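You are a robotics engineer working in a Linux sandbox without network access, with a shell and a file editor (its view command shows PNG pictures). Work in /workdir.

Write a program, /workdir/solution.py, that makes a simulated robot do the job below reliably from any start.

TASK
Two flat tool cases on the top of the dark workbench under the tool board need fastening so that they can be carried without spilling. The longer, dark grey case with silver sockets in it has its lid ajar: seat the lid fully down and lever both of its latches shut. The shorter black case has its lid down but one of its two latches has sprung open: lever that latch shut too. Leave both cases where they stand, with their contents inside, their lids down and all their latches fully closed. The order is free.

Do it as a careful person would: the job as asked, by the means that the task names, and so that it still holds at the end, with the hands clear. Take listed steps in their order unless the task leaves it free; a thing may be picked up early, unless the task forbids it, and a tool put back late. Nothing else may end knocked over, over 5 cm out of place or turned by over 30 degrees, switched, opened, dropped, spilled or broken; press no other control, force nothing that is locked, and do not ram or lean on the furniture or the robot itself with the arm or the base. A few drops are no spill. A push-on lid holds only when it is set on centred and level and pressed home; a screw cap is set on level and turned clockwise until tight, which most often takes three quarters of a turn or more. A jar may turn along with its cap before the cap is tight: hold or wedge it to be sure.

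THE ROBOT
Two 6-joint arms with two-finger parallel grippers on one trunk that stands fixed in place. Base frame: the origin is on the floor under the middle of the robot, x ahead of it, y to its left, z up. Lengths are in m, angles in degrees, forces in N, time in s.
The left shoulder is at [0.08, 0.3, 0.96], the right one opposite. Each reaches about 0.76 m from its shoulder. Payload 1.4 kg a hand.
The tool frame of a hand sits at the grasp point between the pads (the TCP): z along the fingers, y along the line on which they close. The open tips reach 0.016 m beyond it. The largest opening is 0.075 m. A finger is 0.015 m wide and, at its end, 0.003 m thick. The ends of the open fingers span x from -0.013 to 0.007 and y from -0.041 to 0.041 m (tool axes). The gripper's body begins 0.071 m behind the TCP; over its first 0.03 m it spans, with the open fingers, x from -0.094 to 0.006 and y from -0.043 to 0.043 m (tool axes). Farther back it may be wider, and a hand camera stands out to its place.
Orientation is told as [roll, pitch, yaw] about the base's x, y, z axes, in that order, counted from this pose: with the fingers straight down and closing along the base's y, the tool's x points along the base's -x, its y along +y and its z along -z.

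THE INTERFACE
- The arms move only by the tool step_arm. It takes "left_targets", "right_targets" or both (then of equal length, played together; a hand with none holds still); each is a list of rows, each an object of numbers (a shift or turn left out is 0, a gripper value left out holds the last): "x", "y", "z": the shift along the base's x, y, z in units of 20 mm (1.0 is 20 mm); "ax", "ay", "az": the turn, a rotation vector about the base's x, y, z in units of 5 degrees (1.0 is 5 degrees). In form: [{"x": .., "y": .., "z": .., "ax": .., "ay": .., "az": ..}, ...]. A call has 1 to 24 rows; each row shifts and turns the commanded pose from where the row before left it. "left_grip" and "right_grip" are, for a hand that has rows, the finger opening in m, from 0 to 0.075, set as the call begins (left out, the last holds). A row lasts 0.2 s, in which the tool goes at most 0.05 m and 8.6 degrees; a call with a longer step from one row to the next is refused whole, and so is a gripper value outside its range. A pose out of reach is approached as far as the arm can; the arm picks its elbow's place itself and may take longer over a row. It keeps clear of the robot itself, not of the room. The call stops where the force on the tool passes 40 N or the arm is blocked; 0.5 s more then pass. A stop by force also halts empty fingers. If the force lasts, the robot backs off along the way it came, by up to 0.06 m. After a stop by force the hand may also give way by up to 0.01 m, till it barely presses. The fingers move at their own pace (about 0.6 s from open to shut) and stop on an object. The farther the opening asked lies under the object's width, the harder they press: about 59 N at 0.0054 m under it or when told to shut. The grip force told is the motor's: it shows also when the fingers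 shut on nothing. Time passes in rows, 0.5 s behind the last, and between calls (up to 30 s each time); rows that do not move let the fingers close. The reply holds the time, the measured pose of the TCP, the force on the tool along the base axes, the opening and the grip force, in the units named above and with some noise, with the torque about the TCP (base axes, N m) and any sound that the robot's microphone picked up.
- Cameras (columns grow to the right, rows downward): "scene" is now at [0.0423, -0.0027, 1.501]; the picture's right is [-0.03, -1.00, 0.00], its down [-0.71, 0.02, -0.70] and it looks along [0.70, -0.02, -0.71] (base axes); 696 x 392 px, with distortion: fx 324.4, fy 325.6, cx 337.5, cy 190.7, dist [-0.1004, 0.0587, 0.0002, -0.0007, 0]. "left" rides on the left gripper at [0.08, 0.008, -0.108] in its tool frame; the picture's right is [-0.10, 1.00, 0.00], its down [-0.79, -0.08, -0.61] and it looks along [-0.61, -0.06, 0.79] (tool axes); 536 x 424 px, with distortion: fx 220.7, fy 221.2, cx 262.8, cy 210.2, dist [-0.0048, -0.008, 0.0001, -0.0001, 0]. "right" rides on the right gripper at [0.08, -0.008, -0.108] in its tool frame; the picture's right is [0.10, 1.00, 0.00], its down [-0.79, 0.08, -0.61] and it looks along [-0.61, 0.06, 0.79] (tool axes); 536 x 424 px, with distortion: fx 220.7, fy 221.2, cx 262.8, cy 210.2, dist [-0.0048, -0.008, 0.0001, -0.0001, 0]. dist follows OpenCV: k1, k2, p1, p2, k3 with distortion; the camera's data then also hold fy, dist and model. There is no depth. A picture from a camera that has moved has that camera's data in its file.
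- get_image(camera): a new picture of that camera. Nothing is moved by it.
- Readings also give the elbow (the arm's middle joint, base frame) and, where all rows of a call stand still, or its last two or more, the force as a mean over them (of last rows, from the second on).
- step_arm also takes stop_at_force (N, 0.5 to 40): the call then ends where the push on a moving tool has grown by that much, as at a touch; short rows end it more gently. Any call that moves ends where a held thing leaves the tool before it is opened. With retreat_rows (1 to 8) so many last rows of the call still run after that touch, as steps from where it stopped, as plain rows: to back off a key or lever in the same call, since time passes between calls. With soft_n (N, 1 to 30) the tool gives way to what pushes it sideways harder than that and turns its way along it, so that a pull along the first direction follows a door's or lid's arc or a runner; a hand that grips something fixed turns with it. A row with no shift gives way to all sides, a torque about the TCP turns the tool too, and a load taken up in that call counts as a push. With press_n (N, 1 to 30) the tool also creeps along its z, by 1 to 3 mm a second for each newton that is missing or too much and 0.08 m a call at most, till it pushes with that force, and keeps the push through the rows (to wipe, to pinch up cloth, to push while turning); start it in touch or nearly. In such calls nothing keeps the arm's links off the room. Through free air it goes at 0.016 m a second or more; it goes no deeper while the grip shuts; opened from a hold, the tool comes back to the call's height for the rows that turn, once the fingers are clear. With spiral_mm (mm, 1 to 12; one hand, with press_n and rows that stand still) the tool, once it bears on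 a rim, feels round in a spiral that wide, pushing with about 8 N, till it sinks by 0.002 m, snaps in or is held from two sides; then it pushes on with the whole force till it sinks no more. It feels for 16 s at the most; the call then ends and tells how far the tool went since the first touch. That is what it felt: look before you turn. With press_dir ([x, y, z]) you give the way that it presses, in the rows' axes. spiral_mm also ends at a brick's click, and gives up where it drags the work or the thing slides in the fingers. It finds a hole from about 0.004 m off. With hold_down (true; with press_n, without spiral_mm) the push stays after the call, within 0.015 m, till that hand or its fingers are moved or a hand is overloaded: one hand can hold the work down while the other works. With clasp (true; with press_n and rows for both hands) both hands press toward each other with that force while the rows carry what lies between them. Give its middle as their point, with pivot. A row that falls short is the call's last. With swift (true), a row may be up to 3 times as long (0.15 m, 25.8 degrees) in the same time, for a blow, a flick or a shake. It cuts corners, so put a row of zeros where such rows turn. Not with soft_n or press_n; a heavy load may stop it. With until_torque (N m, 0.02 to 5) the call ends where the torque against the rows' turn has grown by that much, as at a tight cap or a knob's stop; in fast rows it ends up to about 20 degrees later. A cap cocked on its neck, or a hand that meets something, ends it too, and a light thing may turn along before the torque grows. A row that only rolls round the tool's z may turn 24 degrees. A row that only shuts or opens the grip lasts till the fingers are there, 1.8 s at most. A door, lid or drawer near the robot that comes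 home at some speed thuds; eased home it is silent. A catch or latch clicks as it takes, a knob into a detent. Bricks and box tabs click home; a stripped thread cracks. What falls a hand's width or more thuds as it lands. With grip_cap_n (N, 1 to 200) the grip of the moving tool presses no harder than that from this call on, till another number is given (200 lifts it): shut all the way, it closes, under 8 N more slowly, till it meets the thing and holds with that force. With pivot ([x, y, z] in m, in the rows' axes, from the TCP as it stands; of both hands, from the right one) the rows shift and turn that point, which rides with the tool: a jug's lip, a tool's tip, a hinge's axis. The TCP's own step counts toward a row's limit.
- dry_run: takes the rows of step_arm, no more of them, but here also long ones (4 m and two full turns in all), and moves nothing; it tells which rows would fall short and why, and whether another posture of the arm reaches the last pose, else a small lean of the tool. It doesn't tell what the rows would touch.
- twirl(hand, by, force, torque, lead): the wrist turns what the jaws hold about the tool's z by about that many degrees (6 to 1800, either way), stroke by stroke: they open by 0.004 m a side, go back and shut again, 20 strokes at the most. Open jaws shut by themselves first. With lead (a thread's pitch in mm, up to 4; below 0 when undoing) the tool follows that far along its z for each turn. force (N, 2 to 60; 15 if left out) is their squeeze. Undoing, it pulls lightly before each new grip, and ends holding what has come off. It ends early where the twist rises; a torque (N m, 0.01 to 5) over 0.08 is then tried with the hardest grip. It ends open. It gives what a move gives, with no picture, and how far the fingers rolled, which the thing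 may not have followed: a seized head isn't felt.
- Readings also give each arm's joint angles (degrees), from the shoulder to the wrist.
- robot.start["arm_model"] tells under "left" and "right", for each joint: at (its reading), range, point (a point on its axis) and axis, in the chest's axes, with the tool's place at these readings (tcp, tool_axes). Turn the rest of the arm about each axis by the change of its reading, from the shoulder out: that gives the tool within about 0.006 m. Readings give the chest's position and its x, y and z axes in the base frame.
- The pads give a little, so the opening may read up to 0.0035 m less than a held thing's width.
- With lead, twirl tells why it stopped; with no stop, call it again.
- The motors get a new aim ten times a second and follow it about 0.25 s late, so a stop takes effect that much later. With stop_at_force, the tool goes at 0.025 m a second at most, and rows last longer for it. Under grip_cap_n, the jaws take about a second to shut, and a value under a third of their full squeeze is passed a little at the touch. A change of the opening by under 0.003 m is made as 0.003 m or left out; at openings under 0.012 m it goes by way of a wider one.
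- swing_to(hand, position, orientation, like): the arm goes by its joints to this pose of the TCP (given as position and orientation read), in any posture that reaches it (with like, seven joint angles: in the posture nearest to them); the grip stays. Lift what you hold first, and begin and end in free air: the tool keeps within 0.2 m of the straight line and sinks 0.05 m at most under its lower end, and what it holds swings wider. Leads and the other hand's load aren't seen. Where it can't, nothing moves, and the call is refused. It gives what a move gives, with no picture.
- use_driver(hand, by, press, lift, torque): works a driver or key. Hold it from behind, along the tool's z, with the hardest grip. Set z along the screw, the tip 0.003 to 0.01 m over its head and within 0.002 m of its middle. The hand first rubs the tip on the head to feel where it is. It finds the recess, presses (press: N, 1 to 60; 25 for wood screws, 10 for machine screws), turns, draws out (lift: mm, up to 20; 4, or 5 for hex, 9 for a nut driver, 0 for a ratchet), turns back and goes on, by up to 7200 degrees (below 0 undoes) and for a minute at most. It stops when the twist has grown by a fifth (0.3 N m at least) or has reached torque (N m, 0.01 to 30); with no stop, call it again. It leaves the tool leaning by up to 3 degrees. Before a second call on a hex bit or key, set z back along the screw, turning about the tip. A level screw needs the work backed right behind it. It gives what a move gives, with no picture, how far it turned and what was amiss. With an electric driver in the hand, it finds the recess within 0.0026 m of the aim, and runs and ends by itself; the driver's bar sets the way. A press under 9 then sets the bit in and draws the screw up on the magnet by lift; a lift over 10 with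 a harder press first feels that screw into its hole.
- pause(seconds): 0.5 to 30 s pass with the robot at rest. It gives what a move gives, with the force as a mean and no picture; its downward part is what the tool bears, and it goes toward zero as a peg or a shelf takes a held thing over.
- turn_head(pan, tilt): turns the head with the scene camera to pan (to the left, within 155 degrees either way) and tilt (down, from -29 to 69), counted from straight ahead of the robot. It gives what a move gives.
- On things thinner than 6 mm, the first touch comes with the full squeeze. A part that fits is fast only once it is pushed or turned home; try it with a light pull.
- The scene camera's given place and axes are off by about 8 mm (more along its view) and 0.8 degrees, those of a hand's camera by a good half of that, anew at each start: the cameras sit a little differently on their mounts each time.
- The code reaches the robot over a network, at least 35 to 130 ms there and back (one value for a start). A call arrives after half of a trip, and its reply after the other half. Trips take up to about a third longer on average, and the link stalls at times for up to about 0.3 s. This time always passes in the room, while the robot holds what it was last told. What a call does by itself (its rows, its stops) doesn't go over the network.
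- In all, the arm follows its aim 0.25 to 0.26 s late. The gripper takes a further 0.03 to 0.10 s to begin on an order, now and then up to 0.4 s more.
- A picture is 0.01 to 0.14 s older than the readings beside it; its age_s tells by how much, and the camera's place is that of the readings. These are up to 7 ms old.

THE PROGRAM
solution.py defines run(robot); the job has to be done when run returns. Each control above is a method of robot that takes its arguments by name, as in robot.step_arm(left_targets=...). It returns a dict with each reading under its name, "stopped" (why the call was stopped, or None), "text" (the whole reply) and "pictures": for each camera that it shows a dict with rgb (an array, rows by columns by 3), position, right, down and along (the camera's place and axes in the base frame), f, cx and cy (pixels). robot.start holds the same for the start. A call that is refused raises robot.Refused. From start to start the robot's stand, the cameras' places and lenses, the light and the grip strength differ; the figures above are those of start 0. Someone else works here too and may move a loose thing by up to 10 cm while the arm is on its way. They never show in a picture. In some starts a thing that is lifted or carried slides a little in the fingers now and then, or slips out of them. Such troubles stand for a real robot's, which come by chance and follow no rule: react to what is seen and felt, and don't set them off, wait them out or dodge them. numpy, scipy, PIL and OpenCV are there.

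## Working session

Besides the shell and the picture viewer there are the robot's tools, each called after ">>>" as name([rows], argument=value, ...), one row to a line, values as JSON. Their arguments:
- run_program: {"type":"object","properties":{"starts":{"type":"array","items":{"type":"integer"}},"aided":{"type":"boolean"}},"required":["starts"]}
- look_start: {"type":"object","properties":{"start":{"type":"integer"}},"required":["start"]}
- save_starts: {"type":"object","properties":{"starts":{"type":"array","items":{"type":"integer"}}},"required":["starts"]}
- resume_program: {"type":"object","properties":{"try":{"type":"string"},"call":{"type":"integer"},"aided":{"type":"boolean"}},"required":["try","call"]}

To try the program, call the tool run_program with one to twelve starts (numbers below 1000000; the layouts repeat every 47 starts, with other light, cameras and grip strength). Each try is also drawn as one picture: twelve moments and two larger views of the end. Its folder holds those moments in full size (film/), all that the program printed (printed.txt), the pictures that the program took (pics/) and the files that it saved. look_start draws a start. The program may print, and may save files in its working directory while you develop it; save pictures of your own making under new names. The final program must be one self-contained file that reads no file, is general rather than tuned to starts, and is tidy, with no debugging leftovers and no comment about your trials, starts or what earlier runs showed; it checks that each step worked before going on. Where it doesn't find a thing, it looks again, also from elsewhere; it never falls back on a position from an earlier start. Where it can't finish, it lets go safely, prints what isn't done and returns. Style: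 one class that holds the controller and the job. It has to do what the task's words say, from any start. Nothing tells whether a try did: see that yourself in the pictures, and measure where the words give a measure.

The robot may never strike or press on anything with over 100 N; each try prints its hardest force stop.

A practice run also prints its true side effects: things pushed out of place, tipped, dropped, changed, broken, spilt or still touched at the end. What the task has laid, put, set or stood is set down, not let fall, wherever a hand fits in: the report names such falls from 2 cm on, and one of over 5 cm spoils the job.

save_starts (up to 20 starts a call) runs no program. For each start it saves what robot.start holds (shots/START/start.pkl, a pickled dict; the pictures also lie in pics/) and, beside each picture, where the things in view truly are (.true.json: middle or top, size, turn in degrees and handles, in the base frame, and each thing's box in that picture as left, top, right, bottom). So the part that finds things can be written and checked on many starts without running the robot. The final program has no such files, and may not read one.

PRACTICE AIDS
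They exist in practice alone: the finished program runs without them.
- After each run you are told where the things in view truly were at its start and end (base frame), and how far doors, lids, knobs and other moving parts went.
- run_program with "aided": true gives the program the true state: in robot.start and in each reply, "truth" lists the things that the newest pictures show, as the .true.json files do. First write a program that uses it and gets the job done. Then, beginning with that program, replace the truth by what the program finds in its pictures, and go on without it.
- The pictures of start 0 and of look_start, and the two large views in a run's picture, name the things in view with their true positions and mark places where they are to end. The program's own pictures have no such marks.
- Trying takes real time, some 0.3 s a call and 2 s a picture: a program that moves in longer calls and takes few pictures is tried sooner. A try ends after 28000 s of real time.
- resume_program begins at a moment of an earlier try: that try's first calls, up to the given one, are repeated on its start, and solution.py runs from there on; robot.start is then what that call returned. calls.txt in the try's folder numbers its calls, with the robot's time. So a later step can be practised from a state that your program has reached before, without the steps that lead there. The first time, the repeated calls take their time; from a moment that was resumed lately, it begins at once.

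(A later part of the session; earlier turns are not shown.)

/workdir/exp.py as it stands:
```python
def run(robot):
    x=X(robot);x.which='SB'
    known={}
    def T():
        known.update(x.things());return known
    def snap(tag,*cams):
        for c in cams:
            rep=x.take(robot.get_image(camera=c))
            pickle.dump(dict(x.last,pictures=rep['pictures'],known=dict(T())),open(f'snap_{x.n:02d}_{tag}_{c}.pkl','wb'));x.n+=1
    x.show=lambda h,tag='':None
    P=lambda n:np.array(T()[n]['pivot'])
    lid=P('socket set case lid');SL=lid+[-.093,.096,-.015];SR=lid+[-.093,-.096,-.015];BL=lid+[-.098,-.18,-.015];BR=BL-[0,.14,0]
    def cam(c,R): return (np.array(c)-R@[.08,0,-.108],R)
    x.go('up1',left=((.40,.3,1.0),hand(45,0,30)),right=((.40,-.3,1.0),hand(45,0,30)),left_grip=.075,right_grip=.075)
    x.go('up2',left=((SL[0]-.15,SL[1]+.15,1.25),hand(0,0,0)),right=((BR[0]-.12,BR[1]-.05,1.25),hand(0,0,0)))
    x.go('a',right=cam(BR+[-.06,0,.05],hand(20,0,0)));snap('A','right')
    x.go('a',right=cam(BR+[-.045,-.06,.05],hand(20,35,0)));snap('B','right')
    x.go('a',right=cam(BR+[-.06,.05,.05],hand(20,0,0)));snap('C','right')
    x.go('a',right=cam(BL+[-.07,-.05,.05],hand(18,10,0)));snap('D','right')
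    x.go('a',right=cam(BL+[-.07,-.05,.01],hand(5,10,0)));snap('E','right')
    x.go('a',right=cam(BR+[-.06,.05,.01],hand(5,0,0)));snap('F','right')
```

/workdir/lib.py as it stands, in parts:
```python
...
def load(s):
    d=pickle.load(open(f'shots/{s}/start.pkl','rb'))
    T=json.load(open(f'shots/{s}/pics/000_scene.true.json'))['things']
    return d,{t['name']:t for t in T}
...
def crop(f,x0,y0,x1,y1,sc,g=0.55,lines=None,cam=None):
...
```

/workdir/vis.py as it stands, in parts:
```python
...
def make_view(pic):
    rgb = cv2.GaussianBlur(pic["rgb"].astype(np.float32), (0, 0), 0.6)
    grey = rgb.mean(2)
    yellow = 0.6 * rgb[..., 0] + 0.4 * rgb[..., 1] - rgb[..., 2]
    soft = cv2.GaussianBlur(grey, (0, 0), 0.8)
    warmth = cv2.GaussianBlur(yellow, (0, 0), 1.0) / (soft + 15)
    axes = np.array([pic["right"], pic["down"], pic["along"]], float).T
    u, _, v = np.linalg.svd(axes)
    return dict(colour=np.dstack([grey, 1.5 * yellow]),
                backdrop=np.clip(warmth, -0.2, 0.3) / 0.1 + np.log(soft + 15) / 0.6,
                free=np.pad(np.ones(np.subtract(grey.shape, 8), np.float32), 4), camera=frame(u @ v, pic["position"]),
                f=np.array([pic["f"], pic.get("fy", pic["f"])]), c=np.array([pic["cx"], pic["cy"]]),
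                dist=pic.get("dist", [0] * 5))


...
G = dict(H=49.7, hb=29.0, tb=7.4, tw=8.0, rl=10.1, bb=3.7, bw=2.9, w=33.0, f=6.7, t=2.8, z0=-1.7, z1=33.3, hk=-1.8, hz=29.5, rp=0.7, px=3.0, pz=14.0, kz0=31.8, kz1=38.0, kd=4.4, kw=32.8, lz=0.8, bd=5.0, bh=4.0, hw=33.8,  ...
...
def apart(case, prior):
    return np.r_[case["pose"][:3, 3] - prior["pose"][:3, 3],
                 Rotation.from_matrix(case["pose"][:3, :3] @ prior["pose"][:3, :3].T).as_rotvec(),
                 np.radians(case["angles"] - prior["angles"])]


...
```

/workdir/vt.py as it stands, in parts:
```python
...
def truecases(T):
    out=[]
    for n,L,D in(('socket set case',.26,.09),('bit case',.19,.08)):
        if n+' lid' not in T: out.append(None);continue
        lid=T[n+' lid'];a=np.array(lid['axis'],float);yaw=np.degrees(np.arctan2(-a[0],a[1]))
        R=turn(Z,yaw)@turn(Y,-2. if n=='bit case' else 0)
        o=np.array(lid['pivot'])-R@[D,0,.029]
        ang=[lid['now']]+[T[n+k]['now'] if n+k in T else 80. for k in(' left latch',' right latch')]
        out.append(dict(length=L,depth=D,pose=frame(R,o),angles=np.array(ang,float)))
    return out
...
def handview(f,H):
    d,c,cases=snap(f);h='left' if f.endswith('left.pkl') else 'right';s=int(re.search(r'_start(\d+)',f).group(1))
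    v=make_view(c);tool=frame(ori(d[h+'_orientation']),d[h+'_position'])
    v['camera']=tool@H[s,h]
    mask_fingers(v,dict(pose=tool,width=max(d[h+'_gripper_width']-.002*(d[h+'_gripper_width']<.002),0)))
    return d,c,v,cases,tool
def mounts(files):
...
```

```bash
cd /workdir && cat > p1.py <<'EOF'
"""Fastens two flat tool cases: seats the lids and levers the latches shut.

The cases slide at a touch, so a latch cannot simply be pushed home. It is swung up with one
finger, pinched by its top and bottom edges, and turned shut while the hand bears down on it.
The cases are found by fitting a model of their edges to the pictures.

A case's frame has its origin under the middle of its front wall, x into the case and z up.
"""
import itertools

import cv2
import numpy as np
from scipy.spatial.transform import Rotation

MM = 0.001
X, Y, Z = np.eye(3)
HANDS = ("left", "right")

# The cases (mm): length and depth, and the angles of lid and latches as the task describes them.
CASES = {"socket case": (260, 90, (30, 80, 80)), "bit case": (190, 80, (0, 0, 0))}
LID, LEFT_LATCH, RIGHT_LATCH = range(3)
PART_NAMES = ("lid", "left latch", "right latch")
BODY = -1
FLOOR, WALL, SEAM, HEIGHT, LID_RADIUS = 7.4, 8.0, 29.0, 49.6, 9.5
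# A latch (mm): its pin in the case's frame, and its plate's extent from the pin when shut.
PIN_X, PIN_Z, PIN_SHARE = -3.0, 14.0, 0.37
LATCH_FACE, LATCH_FOOT, LATCH_TOP, LATCH_HALF_WIDTH = -6.4, -1.7, 33.0, 16.5
RAISED = 8.0  # degrees at which a latch's hook meets its keeper

# The gripper (mm, tool axes, y from the pad): a finger's outline as the hand's camera sees it.
FINGER = np.array([[6.4, 18.8, -40], [6.3, 7.2, -12], [6, 2.4, 16], [5.2, 0, 16], [-7.2, 0.2, 16.3], [-28, 0.5, -9.2]])
TIP = 16.0
JOINT_STIFFNESS = np.array([80, 80, np.inf, 80, 10, 10, 10])  # N m per radian

# The face normals of a box with bevelled edges.
SLABS = np.array([[1, 0, 0], [0, 1, 0], [0, 0, 1], [0, 1, 1], [0, 1, -1],
                  [1, 0, 1], [1, 0, -1], [1, 1, 0], [1, -1, 0]], float)


# ---------------------------------------------------------------- frames

def turn(axis, degrees):
    return Rotation.from_rotvec(np.radians(degrees) * np.asarray(axis, float)).as_matrix()


def frame(rotation=np.eye(3), origin=(0, 0, 0)):
    f = np.eye(4)
    f[:3, :3], f[:3, 3] = rotation, origin
    return f


def apply(f, points):
    return np.asarray(points, float) @ f[:3, :3].T + f[:3, 3]


def difference(f, start):
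    """The shift and the rotation vector that lead from start to f."""
    return np.r_[f[:3, 3] - start[:3, 3], Rotation.from_matrix(f[:3, :3] @ start[:3, :3].T).as_rotvec()]


def stepped(f, step):
    return frame(Rotation.from_rotvec(step[3:6]).as_matrix() @ f[:3, :3], f[:3, 3] + step[:3])


def pointing(down=0, yaw=0, roll=0):
    """The tool's axes with the fingers along x, then pitched down, yawed and rolled (degrees)."""
    return turn(Z, yaw) @ turn(Y, down - 90) @ np.diag([-1.0, 1, -1]) @ turn(Z, roll)


def latch_side(latch):
    return 1 if latch == LEFT_LATCH else -1


def pin_place(case, latch):
    return np.array([PIN_X, latch_side(latch) * PIN_SHARE * case["length"], PIN_Z]) * MM


def pin_frame(case, latch):
    return case["pose"] @ frame(origin=pin_place(case, latch))


# ---------------------------------------------------------------- pictures

def make_view(picture):
    """A picture prepared for fitting. Its backdrop map is high on wood and low on grey plastic."""
    rgb = cv2.GaussianBlur(picture["rgb"].astype(np.float32), (0, 0), 0.6)
    grey = rgb.mean(2)
    yellow = 0.6 * rgb[..., 0] + 0.4 * rgb[..., 1] - rgb[..., 2]
    light = cv2.GaussianBlur(grey, (0, 0), 0.8) + 15
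    warmth = cv2.GaussianBlur(yellow, (0, 0), 1.0) / light
    u, _, v = np.linalg.svd(np.array([picture[axis] for axis in ("right", "down", "along")], float).T)
    return dict(colour=np.dstack([grey, 1.5 * yellow]),
                backdrop=np.clip(warmth, -0.2, 0.3) / 0.1 + np.log(light) / 0.6,
                usable=np.pad(np.ones(np.subtract(grey.shape, 8), np.float32), 4),
                camera=frame(u @ v, picture["position"]),
                f=np.array([picture["f"], picture.get("fy", picture["f"])]),
                centre=np.array([picture["cx"], picture["cy"]]),
                distortion=picture.get("dist", [0] * 5))


def project(view, points):
    local = (points - view["camera"][:3, 3]) @ view["camera"][:3, :3]
    x, y = (local[..., i] / np.maximum(local[..., 2], 1e-3) for i in (0, 1))
    r2 = np.minimum(x * x + y * y, 3.0)
    k1, k2, p1, p2, k3 = view["distortion"]
    radial = 1 + r2 * (k1 + r2 * (k2 + r2 * k3))
    bent = np.stack([x * radial + 2 * p1 * x * y + p2 * (r2 + 2 * x * x),
                     y * radial + 2 * p2 * x * y + p1 * (r2 + 2 * y * y)], -1)
    return bent * view["f"] + view["centre"]


def sample(image, pixels):
    grid = np.clip(pixels, -50, 5000).astype(np.float32).reshape(len(pixels), -1, 2)
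    values = cv2.remap(image, grid, None, cv2.INTER_LINEAR, borderMode=cv2.BORDER_CONSTANT)
    return values.reshape(pixels.shape[:-1] + image.shape[2:])


def mask_gripper(view, tool, opening):
    """Marks as unusable what a hand's own gripper covers of its camera's picture."""
    cover = np.zeros(view["usable"].shape, np.uint8)
    outline = np.vstack([[6.4, 30, -60], FINGER, [-50, 1, -40]]) * MM + Y * opening / 2
    for side in (1, -1):
        cv2.fillPoly(cover, [project(view, apply(tool, outline * [1, side, 1])).round().astype(np.int32)], 1)
    cover[int(project(view, apply(tool, [0.006, 0, -0.046]))[1]):] = 1
    view["usable"] *= 1 - cv2.dilate(cover, np.ones((7, 7), np.uint8))


# ---------------------------------------------------------------- models
# A thing is a dict with its "pose", the "angles" of its moving parts, and the function that
# gives its "edges" in a view: their points, directions, outward normals, parts and weights,
# whether they are on its rim, and the sign of the step in brightness across them (0: unknown).

def case_boxes(case):
    """A case as boxes with bevelled edges: (frame, half size, bevel, part)."""
    end, depth = case["length"] / 2 - 0.6, case["depth"]
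    body, lid = frame(), frame(turn(Y, case["angles"][LID]), np.array([depth, 0, SEAM]) * MM)
    boxes = [(body, (0, -end, 0), (depth, end, FLOOR), FLOOR / 2, BODY),
             (body, (0, -end, FLOOR), (WALL, end, SEAM), 3.0, BODY),
             (body, (depth - WALL, -end, FLOOR), (depth, end, SEAM), 3.0, BODY),
             (body, (WALL, end - WALL, FLOOR), (depth - WALL, end, SEAM), 3.0, BODY),
             (body, (WALL, -end, FLOOR), (depth - WALL, WALL - end, SEAM), 3.0, BODY),
             (lid, (0.3 - depth, 0.3 - end, -0.5), (-0.3, end - 0.3, HEIGHT - SEAM), LID_RADIUS, LID)]
    for latch in (LEFT_LATCH, RIGHT_LATCH):
        pin = pin_place(case, latch)
        lever, y, w = frame(turn(Y, -case["angles"][latch]), pin), pin[1] / MM, LATCH_HALF_WIDTH
        plate = (lever, (LATCH_FACE, -w, LATCH_FOOT), (LATCH_FACE + 2.7, w, LATCH_TOP), 0.7, latch)
        hook = (lever, (LATCH_FACE + 2.7, -w, LATCH_TOP - 3.5), (2.2, w, LATCH_TOP), 0.7, latch)
        bracket = (body, (-5.7, y - w, PIN_Z - 3.8), (1, y + w, PIN_Z + 3.8), 0.7, BODY)
        keeper = (lid, (-4.7 - depth, y - w, 2.7), (3 - depth, y + w, 8.6), 0.7, LID)
        boxes += [plate, hook, bracket, keeper]
    return [(case["pose"] @ f @ frame(origin=np.add(low, high) / 2 * MM), np.subtract(high, low) / 2 * MM, bevel * MM, part)
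            for f, low, high, bevel, part in boxes]


def edge_lines(half, bevel, chamfered, eye):
    """The lines that a box's edge shows, in the first quadrant of its cross-section: (place, normal)."""
    core = half - bevel
    sight = eye - core
    faces_seen = sight > bevel
    if chamfered:
        lines = [(core + (bevel, 0), np.array([0.92, 0.38])), (core + (0, bevel), np.array([0.38, 0.92]))]
        return [line for line, seen in zip(lines, faces_seen) if seen or sight.sum() > bevel]
    if faces_seen.all():
        return [(core + 0.7 * bevel, np.array([0.7, 0.7]))] if bevel < MM else []
    if not faces_seen.any():
        return []
    aside = np.array([-sight[1], sight[0]]) / np.hypot(*sight)
    normal = sight * bevel / (sight @ sight) + aside * np.sign(aside.sum())
    return [(core + normal * bevel, normal)]


def corner_arc(half, radius, eye, signs):
    """Points, directions and normals along the outline of a box's round corner."""
    centre = (half - radius) * signs
    distance = np.linalg.norm(eye - centre)
    sight = (eye - centre) / distance
    aside = np.cross(sight, Z) / np.hypot(*sight[:2])
    angles = np.radians(np.arange(0, 360, 15))[:, None]
    normals = np.cos(angles) * aside + np.sin(angles) * np.cross(sight, aside) + sight * radius / distance
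    normals = normals[(normals * signs > 0).all(1)]
    return np.stack([centre + normals * radius, np.cross(sight, normals), normals], 1)


def box_edges(box, eye, spacing):
    """Points, directions and normals along the lines that a box shows, a spacing (radians) apart."""
    f, half, bevel, part = box
    eye = (eye - f[:3, 3]) @ f[:3, :3]
    pieces = [np.zeros((0, 3, 3))]
    for axis, across in enumerate(([1, 2], [2, 0], [0, 1])):
        count = int(round(2 * (half[axis] - bevel) / (spacing * np.linalg.norm(eye))))
        for signs in np.array(list(itertools.product((1, -1), repeat=2))) if count else ():
            for place, normal in edge_lines(half[across], bevel, part == BODY and bevel > MM, eye[across] * signs):
                line = np.zeros((count, 3, 3))
                line[:, 0, axis] = ((2 * np.arange(count) + 1) / count - 1) * (half[axis] - bevel)
                line[:, 0, across], line[:, 1, axis], line[:, 2, across] = place * signs, 1, normal * signs
                pieces.append(line)
    if bevel > 5 * MM:
        pieces += [corner_arc(half, bevel, eye, np.array(signs)) for signs in itertools.product((1, -1), repeat=3)]
    edges = np.concatenate(pieces) @ f[:3, :3].T
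    edges[:, 0] += f[:3, 3]
    return edges


def cast(boxes, eye, points):
    """For the sight lines through points: how far each gets (1 at its point), and how much the face it meets looks up."""
    reach, upward = np.full(len(points), np.inf), np.zeros(len(points))
    for f, half, bevel, part in boxes:
        normals = f[:3, :3] @ SLABS.T
        start, way = (eye - f[:3, 3]) @ normals, (points - eye) @ normals + 1e-12
        cut = bevel * np.r_[[0.05] * 3, [1.0 if part == BODY else 0.8] * 6]
        extent = np.abs(SLABS) @ (half - 0.05 * MM) - cut
        low, high = (-extent - start) / way, (extent - start) / way
        entries = np.minimum(low, high)
        face, entry = entries.argmax(1), entries.max(1)
        hit = (entry < np.maximum(low, high).min(1)) & (entry < reach) & (entry > 0)
        slope = -np.sign(way[np.arange(len(way)), face]) * (normals[2] / np.linalg.norm(SLABS, axis=1))[face]
        reach[hit], upward[hit] = entry[hit], slope[hit]
    return reach, upward


def case_edges(view, case):
    eye, up = view["camera"][:3, 3], case["pose"][:3, 2]
    boxes = case_boxes(case)
    pieces = [box_edges(box, eye, 3 / view["f"][0]) for box in boxes]
    part = np.repeat([box[3] for box in boxes], [len(piece) for piece in pieces])
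    point, along, out = np.concatenate(pieces).transpose(1, 0, 2)
    for other in case.get("neighbours", ()):
        boxes += case_boxes(dict(other, pose=case["pose"] @ other["pose"]))
    seen = ((sample(view["usable"], project(view, point)) > 0) & ((point - case["pose"][:3, 3]) @ up > 2 * MM)
            & (cast(boxes, eye, point + 0.6 * MM * out * (part == LID)[:, None])[0] > 0.997))
    point, along, out, part = point[seen], along[seen], out[seen], part[seen]
    aside = np.cross(point - eye, along)
    aside *= (np.sign((aside * out).sum(1)) / np.linalg.norm(aside, axis=1))[:, None]
    pixel = aside * np.linalg.norm(point - eye, axis=1, keepdims=True) / view["f"][0]
    beside = cast(boxes, eye, np.vstack([point + k * pixel for k in (-1.2, 1.2, 3)]))
    reach, upward = (values.reshape(3, len(point)) for values in beside)
    rim = np.isinf(reach[1:]).all(0) & (aside @ up > -0.7)
    shade = np.where(np.isinf(reach), -0.7, np.minimum(upward, 0.3))
    step = shade[1] - shade[0]
    sign = np.where(rim, 1, np.sign(step) * (np.abs(step) > 0.5) * np.isfinite(reach[1]))
    weight = np.where(rim, 2, np.where((sign != 0) | (part > LID), 1, 0.3))
    return dict(point=point, along=along, out=aside, part=part, rim=rim, sign=sign, weight=weight)


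def finger_edges(view, gripper):
    rows = []
    for side in (1, -1):
        corners = apply(gripper["pose"], (FINGER * MM + Y * gripper["opening"] / 2) * [1, side, 1])
        stretches = ((12, side * Y), (14, side * Y), (1, Z), (4, -side * Y), (18, -side * Y))
        for start, way, (count, out) in zip(corners, np.diff(corners, axis=0), stretches):
            rows += [(start + way * (i + 0.5) / count, way / np.linalg.norm(way), out) for i in range(count)]
    point, along, out = np.array(rows).transpose(1, 0, 2)
    ones = np.ones(len(point))
    return dict(point=point, along=along, out=out, part=BODY * ones, rim=ones > 0, sign=ones, weight=ones)


# ---------------------------------------------------------------- fitting

def in_picture(view, edges):
    """Pixels, outward normals and weights of the edges in a view."""
    pixels = project(view, edges["point"])
    along, out = (project(view, edges["point"] + 1e-4 * edges[way]) - pixels for way in ("along", "out"))
    length = np.linalg.norm(along, axis=1) + 1e-9
    normals = along[:, ::-1] * [1, -1] / length[:, None]
    normals *= np.where((out * normals).sum(1) < 0, -1, 1)[:, None]
    full_length = 1e-4 * view["f"][0] / np.linalg.norm(edges["point"] - view["camera"][:3, 3], axis=1)
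    return pixels, normals, edges["weight"] * sample(view["usable"], pixels) * np.minimum(1, 1.3 * length / full_length)


def edge_offsets(view, edges, pixels, normals, sigma):
    """How far along their normals the picture's edges lie from the pixels, and how clear they are (0 to 1)."""
    span = np.ceil(2.5 * sigma + 1)
    ticks = np.arange(-span, span + 0.1, 0.5)
    line = pixels[:, None] + normals[:, None] * ticks[:, None]
    aside = (normals[:, ::-1] * [1, -1])[:, None]
    profile = sum(sample(view["colour"], line + k * aside) for k in (-1.5, 0, 1.5)) / 3
    change = profile[:, 2:] - profile[:, :-2]
    slope = np.linalg.norm(change, axis=2)
    before, here, after = slope[:, :-2], slope[:, 1:-1], slope[:, 2:]
    rim, sign = edges["rim"][:, None], edges["sign"][:, None]
    peak = (here > before) & (here >= after) & (sign * (change[:, 1:-1, 0] + 2 * rim * change[:, 1:-1, 1]) >= 0)
    place = ticks[2:-2] + 0.25 * np.clip((after - before) / np.maximum(2 * here - before - after, 1e-6), -1, 1)
    clear = peak * here ** 2 / (here ** 2 + np.where(rim, 36, 9)) * np.exp(-0.5 * (place / sigma) ** 2)
    return (clear * place).sum(1) / (clear.sum(1) + 1e-9), clear.max(1)


def motions(thing, edges):
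    """How each edge point moves with the thing's shift, its turn and the angles of its parts."""
    points, pose = edges["point"], thing["pose"]
    moves = np.zeros((len(points), 9, 3))
    moves[:, :3] = np.eye(3)
    moves[:, 3:6] = np.cross(np.eye(3), (points - pose[:3, 3])[:, None])
    hinge, pin = apply(pose, np.array([[thing.get("depth", 0), 0, SEAM], [PIN_X, 0, PIN_Z]]) * MM)
    for part, at, way in ((LID, hinge, 1), (LEFT_LATCH, pin, -1), (RIGHT_LATCH, pin, -1)):
        moves[:, 6 + part] = way * np.cross(pose[:3, 1], points - at) * (edges["part"] == part)[:, None]
    return moves


def refine(view, thing, prior, spread, sigmas=(2, 1.5, 1, 0.8)):
    """Draws a thing's edges onto the picture's, within a spread (nine values) of the prior; adds how well they match."""
    for sigma in sigmas:
        edges = thing["edges"](view, thing)
        if len(edges["point"]) < 20:
            return dict(thing, match=0.0)
        pixels, normals, weight = in_picture(view, edges)
        nudged = project(view, edges["point"][:, None] + 1e-5 * motions(thing, edges))
        jacobian = ((nudged - pixels[:, None]) * normals[:, None]).sum(2) / 1e-5
        gone = np.r_[difference(thing["pose"], prior["pose"]), np.radians(thing["angles"] - prior["angles"])]
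        step = np.zeros(9)
        for _ in range(4):
            offset, clear = edge_offsets(view, edges, pixels + normals * (jacobian @ step)[:, None], normals, sigma)
            weighted = jacobian.T * weight * clear / (clear + 0.2) * 0.2 / sigma ** 2
            step += np.linalg.solve(weighted @ jacobian + np.diag(spread ** -2.0),
                                    weighted @ offset - (gone + step) / spread ** 2)
        thing = dict(thing, pose=stepped(thing["pose"], step), angles=thing["angles"] + np.degrees(step[6:]))
    return dict(thing, match=(weight * clear).sum() / (weight.sum() + 20))


def rim_scores(view, origin, points, normals, steps, gap):
    """For each rigid step about origin: how well the rim points then part a dark thing from its backdrop."""
    scores = []
    for some in np.array_split(steps, len(steps) // 2000 + 1):
        turned = (points - origin) @ Rotation.from_rotvec(some[:, 3:]).as_matrix().transpose(0, 2, 1)
        pixels = project(view, turned + (origin + some[:, :3])[:, None])
        outer, inner = pixels + gap * normals, pixels - gap * normals
        seen = sample(view["usable"], outer) * sample(view["usable"], inner)
        contrast = np.tanh((sample(view["backdrop"], outer) - sample(view["backdrop"], inner)) / 1.2)
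        scores.append((seen * contrast).sum(1) / (seen.sum(1) + 0.25 * len(points)))
    return np.concatenate(scores)


def search(view, thing, reach, count=4000, keep=3, gap=5.0):
    """The thing at those poses within reach (six half ranges) where its rim fits best."""
    edges = thing["edges"](view, thing)
    if edges["rim"].sum() < 15:
        return []
    chosen = np.flatnonzero(edges["rim"])[::edges["rim"].sum() // 70 + 1]
    rim = (thing["pose"][:3, 3], edges["point"][chosen], in_picture(view, edges)[1][chosen])
    random = np.random.default_rng(0)
    steps = random.uniform(-1, 1, (count, 6)) * reach
    scores = rim_scores(view, *rim, steps, gap)
    cell = np.minimum(reach, np.repeat([0.02, 0.12], 3))
    found = []
    for _ in range(keep):
        best, covariance = steps[np.argmax(scores)], np.diag(cell ** 2 / 4)
        scores[(np.abs(steps - best) <= cell)[:, :3].all(1)] = -1
        for narrower in np.linspace(gap, 1.5, 5):
            near = random.multivariate_normal(best, covariance, 400)
            score = rim_scores(view, *rim, near, narrower) - 0.01 * ((near / (reach + 1e-9)) ** 2).sum(1)
            elite = near[np.argsort(-score)[:30]]
            best, covariance = elite.mean(0), 1.5 * np.cov(elite.T)
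        found.append(dict(thing, pose=stepped(thing["pose"], best), rim_score=score.max()))
    return found


def fit(view, thing, reach, **options):
    """The best fit of a rigid thing within reach of its pose."""
    spread = np.r_[np.maximum(reach, 1e-3), [1e-4] * 3]
    fits = [refine(view, start, thing, spread) for start in [thing] + search(view, thing, reach, **options)]
    return max(fits, key=lambda found: found["match"])


def with_angle(case, part, angle):
    angles = case["angles"].copy()
    angles[part] = angle
    return dict(case, angles=angles)


def read_angle(view, case, part):
    """The case with the angle of one part as the picture shows it."""
    def support(trial):
        edges = case_edges(view, trial)
        if len(edges["point"]) < 20:
            return -np.inf
        pixels, normals, weight = in_picture(view, edges)
        return weight @ (edge_offsets(view, edges, pixels, normals, 1.0)[1] - 0.35)

    angles = np.arange(0, 46, 2) if part == LID else np.r_[0:16:2, 16:81:4]
    best = max((with_angle(case, part, angle) for angle in angles), key=support)
    spread = np.r_[[0.002] * 3, [0.01] * 3, [1e-4] * 3]
    spread[6 + part] = 0.05
    return refine(view, best, best, spread, sigmas=(1, 0.8))
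EOF
cat > vt2.py <<'EOF'
from p1 import *
import pickle,glob,lib,re,os
np.set_printoptions(precision=3,suppress=True,linewidth=200,legacy='1.25')
def ori(o): return Rotation.from_euler('xyz',o,degrees=True).as_matrix()@np.diag([-1.,1,-1])
def truecases(T):
    out=[]
    for n,L,D in(('socket set case',260,90),('bit case',190,80)):
        if n+' lid' not in T: out.append(None);continue
        lid=T[n+' lid'];a=np.array(lid['axis'],float);yaw=np.degrees(np.arctan2(-a[0],a[1]))
        R=turn(Z,yaw)@turn(Y,-2. if n=='bit case' else 0)
        o=np.array(lid['pivot'])-R@[D*MM,0,.029]
        ang=[lid['now']]+[T[n+k]['now'] if n+k in T else 80. for k in(' left latch',' right latch')]
        out.append(dict(length=L,depth=D,pose=frame(R,o),angles=np.array(ang,float),edges=case_edges))
    if all(out):
        for a,b in((0,1),(1,0)): out[a]['neighbours']=[dict(out[b],neighbours=(),pose=np.linalg.inv(out[a]['pose'])@out[b]['pose'])]
    return out
def diff(k,t): return (difference(k['pose'],t['pose'])*np.repeat([1000,57.3],3)).round(1)
def over(rgb,view,k,at,sc=4,size=(200,200),gam=.5):
    u,v=project(view,at).astype(int)
    x0=int(np.clip(u-size[0]//2,0,rgb.shape[1]-size[0]));y0=int(np.clip(v-size[1]//2,0,rgb.shape[0]-size[1]));box=(x0,y0,x0+size[0],y0+size[1])
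    im=lib.crop(dict(rgb=rgb),*box,sc,g=gam)
    e=k['edges'](view,k)
    if len(e['point']):
      uv,n,seen=in_picture(view,e)
      for (u,v),p,r,s,sg in zip(uv,e['part'],e['rim'],seen,e['sign']):
        if s>.05: cv2.circle(im,(int((u-box[0]+.5)*sc),int((v-box[1]+.5)*sc)),1,(255,0,255) if r else (0,0,255) if p>0 else (0,220,0) if sg else (255,160,0),-1)
    return im
def grid(ims,cols,f='v/a.png'):
    ims=list(ims)
    while len(ims)%cols: ims.append(ims[0]*0)
    cv2.imwrite(f,np.vstack([np.hstack(ims[i:i+cols]) for i in range(0,len(ims),cols)]))
def handview(f):
    M=pickle.load(open('M.pk','rb'))
    d,c=lib.pic(f);T=d.get('known') or {a['name']:a for a in (d['truth'].get('things') if isinstance(d['truth'],dict) else d['truth'])}
    h='left' if f.endswith('left.pkl') else 'right';s=int(re.search(r'_start(\d+)',f).group(1))
    v=make_view(c);tool=frame(ori(d[h+'_orientation']),d[h+'_position']);v['camera']=tool@M[s,h]
    mask_gripper(v,tool,d[h+'_gripper_width'])
    return c['rgb'],v,truecases(T)
EOF
cat > t_f.py <<'EOF'
from vt2 import *
import time
fs=sorted(glob.glob('runs/026_start[12]/snap_*_[ACFGI]_*[tt].pkl'))+['runs/021_start0/snap_01_straddle_left.pkl','runs/014_start0/snap_00_a_left.pkl','runs/023_start0/snap_00_after_left.pkl']
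for f in fs:
    rgb,v,(S,B)=handview(f);t=B if re.search('_[ABCDK]_right',f) else S;t0=time.time()
    k=fit(v,t,np.r_[.02,.02,.035,.07,.07,.07]);t1=time.time()
    k2=k
    for p in range(3): k2=read_angle(v,k2,p)
    print(f[5:-4],diff(k,t),'%.2f'%k['match'],t['angles'],k2['angles'].round(1),'%.1f %.1f'%(t1-t0,time.time()-t1))
EOF
python t_f.py
```

```text
026_start1/snap_02_A_left [ 10.7   1.7 -21.2  -0.7   2.    0.9] 0.70 [29.7 80.  80. ] [29.5 80.1 79.8] 0.5 1.6
026_start1/snap_03_A_right [  9.9   2.7 -22.    0.1   0.9   2.3] 0.74 [-0. 80.  0.] [ 0.3 79.9 -1.9] 0.4 1.3
026_start1/snap_06_C_right [ 14.1   2.2 -19.6   0.4   1.8   1.4] 0.70 [-0. 80.  0.] [-0.  80.2 -0.9] 0.4 1.4
026_start1/snap_11_F_left [ 11.2   3.3 -19.5  -0.5   3.1   0. ] 0.78 [-0. 80. 80.] [-0.1 80.  -0. ] 0.4 1.6
026_start1/snap_12_G_right [  7.    2.  -18.2  -0.2   0.6   0.8] 0.70 [-0. 80. 80.] [ 0.1 80.2 79.6] 0.4 1.4
026_start1/snap_14_I_right [ 12.   -0.4 -14.2  -0.2   1.7   1.6] 0.77 [-0. 80. 80.] [-0.   0.  80.2] 0.4 1.5
026_start2/snap_02_A_left [  9.7   0.3 -19.   -1.8   2.    0.4] 0.71 [29.7 80.  80. ] [29.6 80.3 79.8] 0.4 1.5
026_start2/snap_03_A_right [  2.7   1.8 -12.9   1.2  -0.8   0.4] 0.74 [-0. 80.  0.] [ 0.1 79.5 -2.3] 0.4 1.4
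026_start2/snap_06_C_right [  5.3   1.8 -11.1   1.6   0.7  -0.7] 0.72 [-0. 80.  0.] [ 0.2 80.1 -0.3] 0.4 1.5
026_start2/snap_11_F_left [ 10.8   1.5 -17.   -1.6   3.7   0.3] 0.78 [-0. 80. 80.] [-0.1 79.5  0. ] 0.4 1.6
026_start2/snap_12_G_right [ 4.2  0.8 -7.6  1.1 -0.5 -1.1] 0.72 [-0. 80. 80.] [ 0.1 80.1 79.9] 0.5 1.6
026_start2/snap_14_I_right [ 5.3 -2.9 -5.5  1.3  0.5 -0.2] 0.75 [-0. 80. 80.] [-0.1  0.  80.5] 0.4 1.6
021_start0/snap_01_straddle_left [-11.3   6.5  14.6  -2.9  -2.7  -3.4] 0.48 [-0.   8.3 80. ] [ 0.2 22.4  0. ] 0.4 1.6
014_start0/snap_00_a_left [-12.    5.   17.1  -2.7  -2.   -2.9] 0.58 [-0.   8.3 80. ] [-0.3 20.6  0. ] 0.4 1.6
023_start0/snap_00_after_left [-10.1   2.7  18.2  -3.2  -2.4  -3.4] 0.64 [-0.  0. 80.] [-0.1 -0.8  0. ] 0.4 1.6
```

```bash
cd /workdir && cat > t_f.py <<'EOF'
from vt2 import *
ims=[]
for f in ['runs/021_start0/snap_01_straddle_left.pkl','runs/014_start0/snap_00_a_left.pkl','runs/023_start0/snap_00_after_left.pkl']:
    rgb,v,(S,B)=handview(f);t=S
    k=fit(v,t,np.r_[.02,.02,.035,.07,.07,.07]);k2=read_angle(v,k,1)
    print(k['match'],k2['match'],diff(k,t),diff(k2,t))
    for q in(k,k2): ims.append(over(rgb,v,q,apply(k['pose'],[0,.105,.025]),sc=5,size=(105,140)))
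grid(ims[::2]+ims[1::2],3)
EOF
python t_f.py
```

```text
0.47527580437221584 0.5175128607089468 [-11.3   6.5  14.6  -2.9  -2.7  -3.4] [-11.3   6.4  14.6  -2.7  -2.5  -3.3]
0.5821350875054984 0.6053615611213711 [-12.    5.   17.1  -2.7  -2.   -2.9] [-12.5   4.9  17.2  -2.7  -1.9  -2.7]
0.6421171027275361 0.6428351148899006 [-10.1   2.7  18.2  -3.2  -2.4  -3.4] [-10.    2.7  18.2  -3.2  -2.5  -3.4]
```

View /workdir/v/a.png

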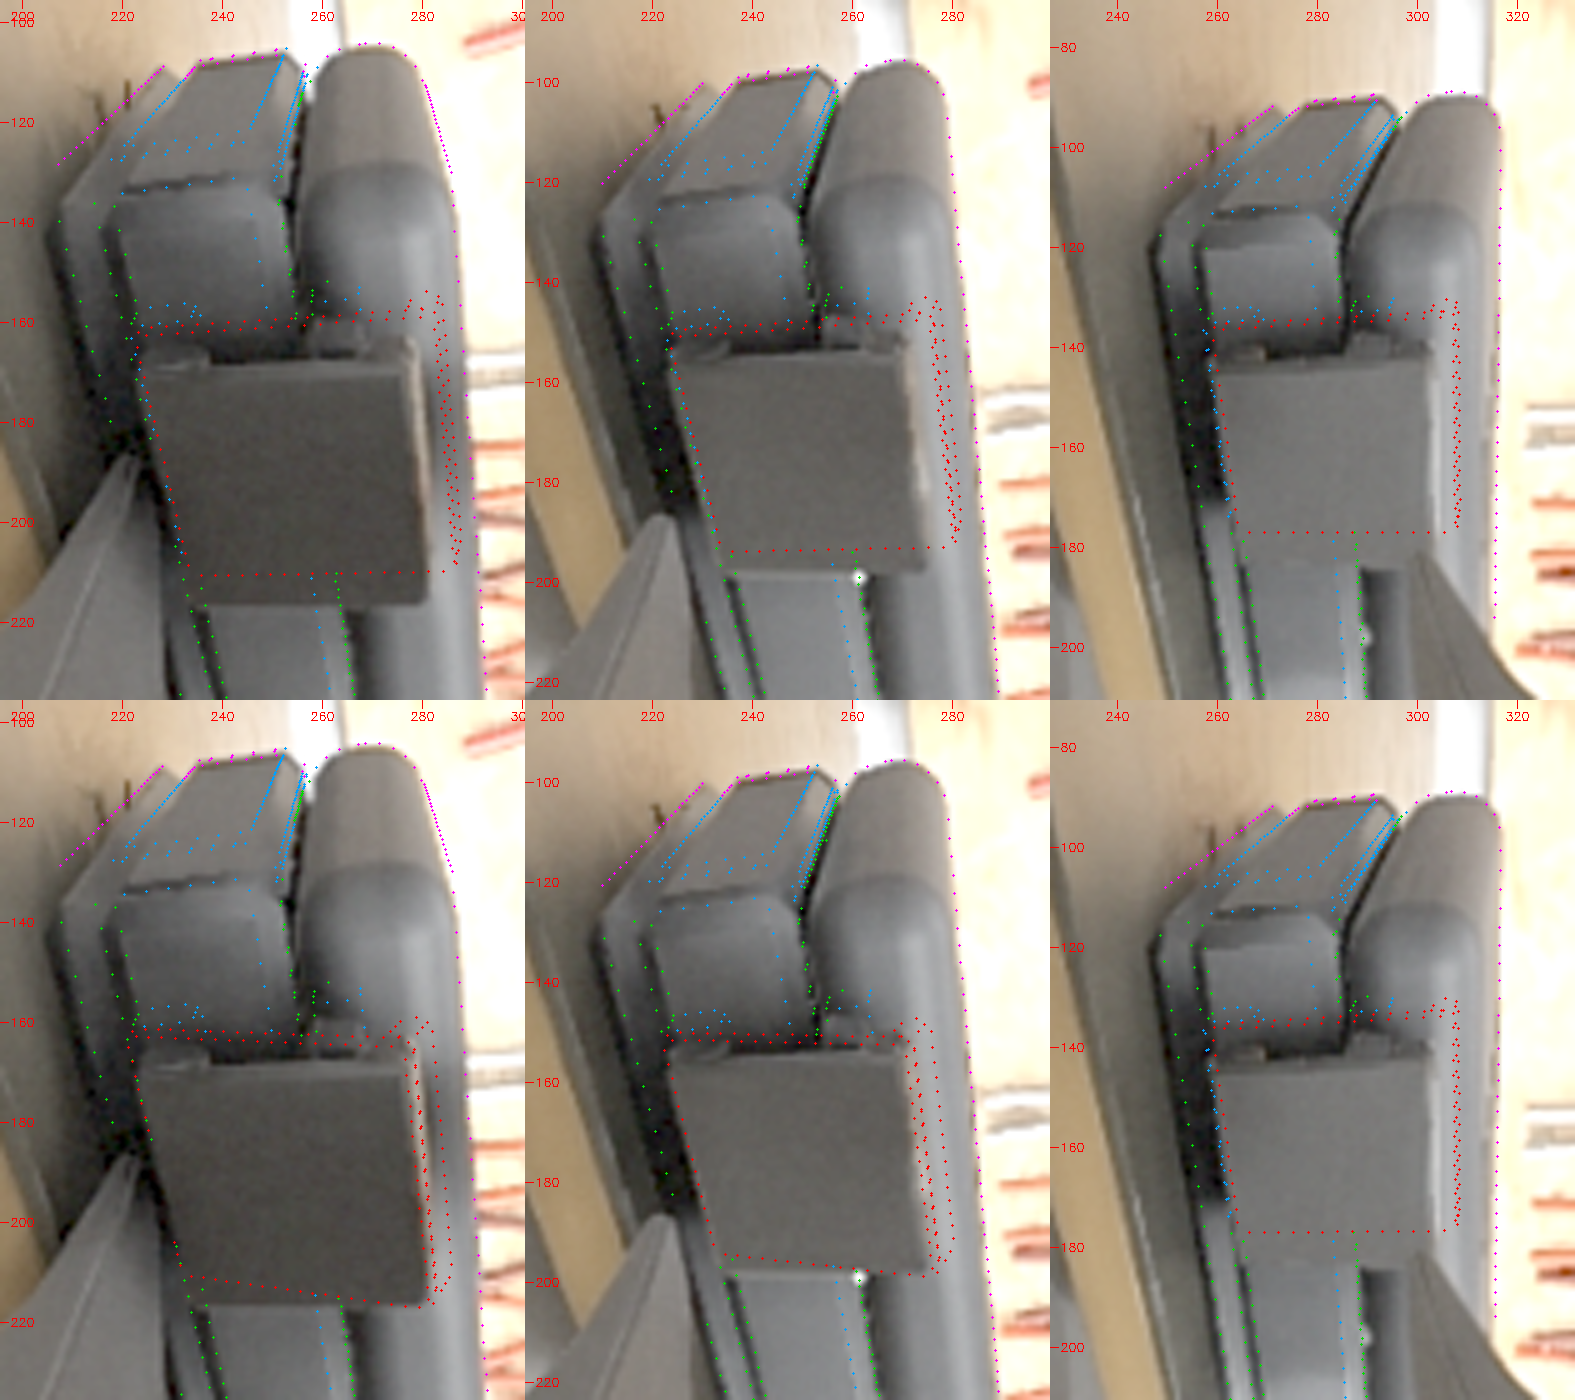

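```bash
cd /workdir && python - <<'EOF'
from vt import *
out=pickle.load(open('fits.pk','rb'));M=mounts([])
g=pickle.load(open('g.pk','rb'));g.update(z1=29.5,hz=26.);G.update(z1=29.5)
pickle.dump(g,open('g.pk','wb'))
s=open('vis.py').read().replace('z1=33.3','z1=29.5').replace('hz=29.5','hz=26.0');open('vis.py','w').write(s)
for f in ['runs/021_start0/snap_01_straddle_left.pkl','runs/014_start0/snap_00_a_left.pkl','runs/023_start0/snap_00_after_left.pkl']:
    d,c,v,(S,B),tool=handview(f,M);res=[]
    for dx in(-.012,-.008,-.004):
      for dy in(-.004,0,.003):
        at=apply(S['pose'],[0,.096,.03]);R=Rotation.from_rotvec(np.radians([-2.8,-2.4,-.5])).as_matrix()
        E=frame(R,at+[dx,dy,.0115 if '023' not in f else .014]-R@at)
        k=refine(v,dict(S,pose=E@S['pose']),np.r_[[.01]*3,[.02]*3,[.001]*3],g=g);res.append(k)
    k=max(res,key=lambda k:k['match']);out[f]=k;print(f,diff(k,S),k['match'],[round(float(r['match']),2) for r in res])
pickle.dump(out,open('fits.pk','wb'))
EOF
python t_g.py 6 H,tb,rl,bb,bw,w,f,t,z0,z1,hk,hz,kz0,kz1,kd,kw,hw,lz,dl,dll,lf,bd,bh,tw | tail -3
python - <<'EOF'
from vt import *
out=pickle.load(open('fits.pk','rb'));M=mounts([]);g=pickle.load(open('g.pk','rb'));ims=[]
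for f in ['runs/021_start0/snap_01_straddle_left.pkl','runs/014_start0/snap_00_a_left.pkl','runs/023_start0/snap_00_after_left.pkl','runs/026_start1/snap_03_A_right.pkl','runs/026_start1/snap_09_D_right.pkl','runs/026_start1/snap_06_C_right.pkl']:
    d,c,v,(S,B),tool=handview(f,M);k=out[f];print(diff(k,S if k['length']>.2 else B),k['match'])
    ims.append(over(c,v,[k],sc=5,size=(105,120),at=apply(k['pose'],[0,.1 if k['length']>.2 else .07 if '_C_' in f else -.07,.025]),g=g))
grid(ims,3)
EOF
```

```text
runs/021_start0/snap_01_straddle_left.pkl [-8.   2.3 14.6 -2.6 -2.4 -0.3] 0.6166098558265792 [0.45, 0.61, 0.62, 0.56, 0.62, 0.62, 0.61, 0.62, 0.62]
runs/014_start0/snap_00_a_left.pkl [-7.5  1.3 16.7 -2.7 -2.4 -0.2] 0.6655444462040545 [0.51, 0.66, 0.66, 0.64, 0.66, 0.66, 0.66, 0.66, 0.67]
runs/023_start0/snap_00_after_left.pkl [-7.  -1.7 17.9 -2.7 -2.3  0.2] 0.6917348890814979 [0.69, 0.69, 0.69, 0.69, 0.69, 0.69, 0.69, 0.69, 0.66]
0.713 H=49.5 tb=7.4 rl=9.1 bb=3.7 bw=3.0 w=33.0 f=5.8 t=2.6 z0=-1.9 z1=29.2 hk=-2.7 hz=27.8 kz0=31.5 kz1=37.5 kd=4.8 kw=33.0 hw=33.6 lz=-0.3 dl=-0.9 dll=-1.3 lf=0.2 bd=5.9 bh=4.0 tw=6.3
0.713 H=49.5 tb=7.4 rl=9.2 bb=3.7 bw=3.0 w=33.0 f=5.8 t=2.6 z0=-1.9 z1=29.2 hk=-2.7 hz=28.1 kz0=31.5 kz1=37.5 kd=4.8 kw=33.0 hw=33.8 lz=-0.5 dl=-0.9 dll=-1.3 lf=0.1 bd=5.8 bh=4.0 tw=6.3
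[0.07 0.04 0.3  0.03 0.04 0.13 0.07 0.06 0.11 0.09 0.07 0.24 0.07 0.15 0.21 0.34 0.23 0.12 0.1  0.14 0.23 0.52 0.1  0.27]
[-9.2  3.  14.7 -2.6 -2.2 -0.6] 0.6152420463016243
[-8.7  1.8 16.9 -2.7 -2.2 -0.4] 0.6742509239683556
[-7.8 -1.4 18.  -2.6 -2.2  0.2] 0.6960778226408403
[  9.    2.7 -22.    0.1   1.4   2.3] 0.7424026256408158
[  2.    0.9 -20.7   0.7   2.5   0.7] 0.7350962716629047
[ 13.9   3.  -19.5   0.5   1.6   0.9] 0.6978013142828055
```

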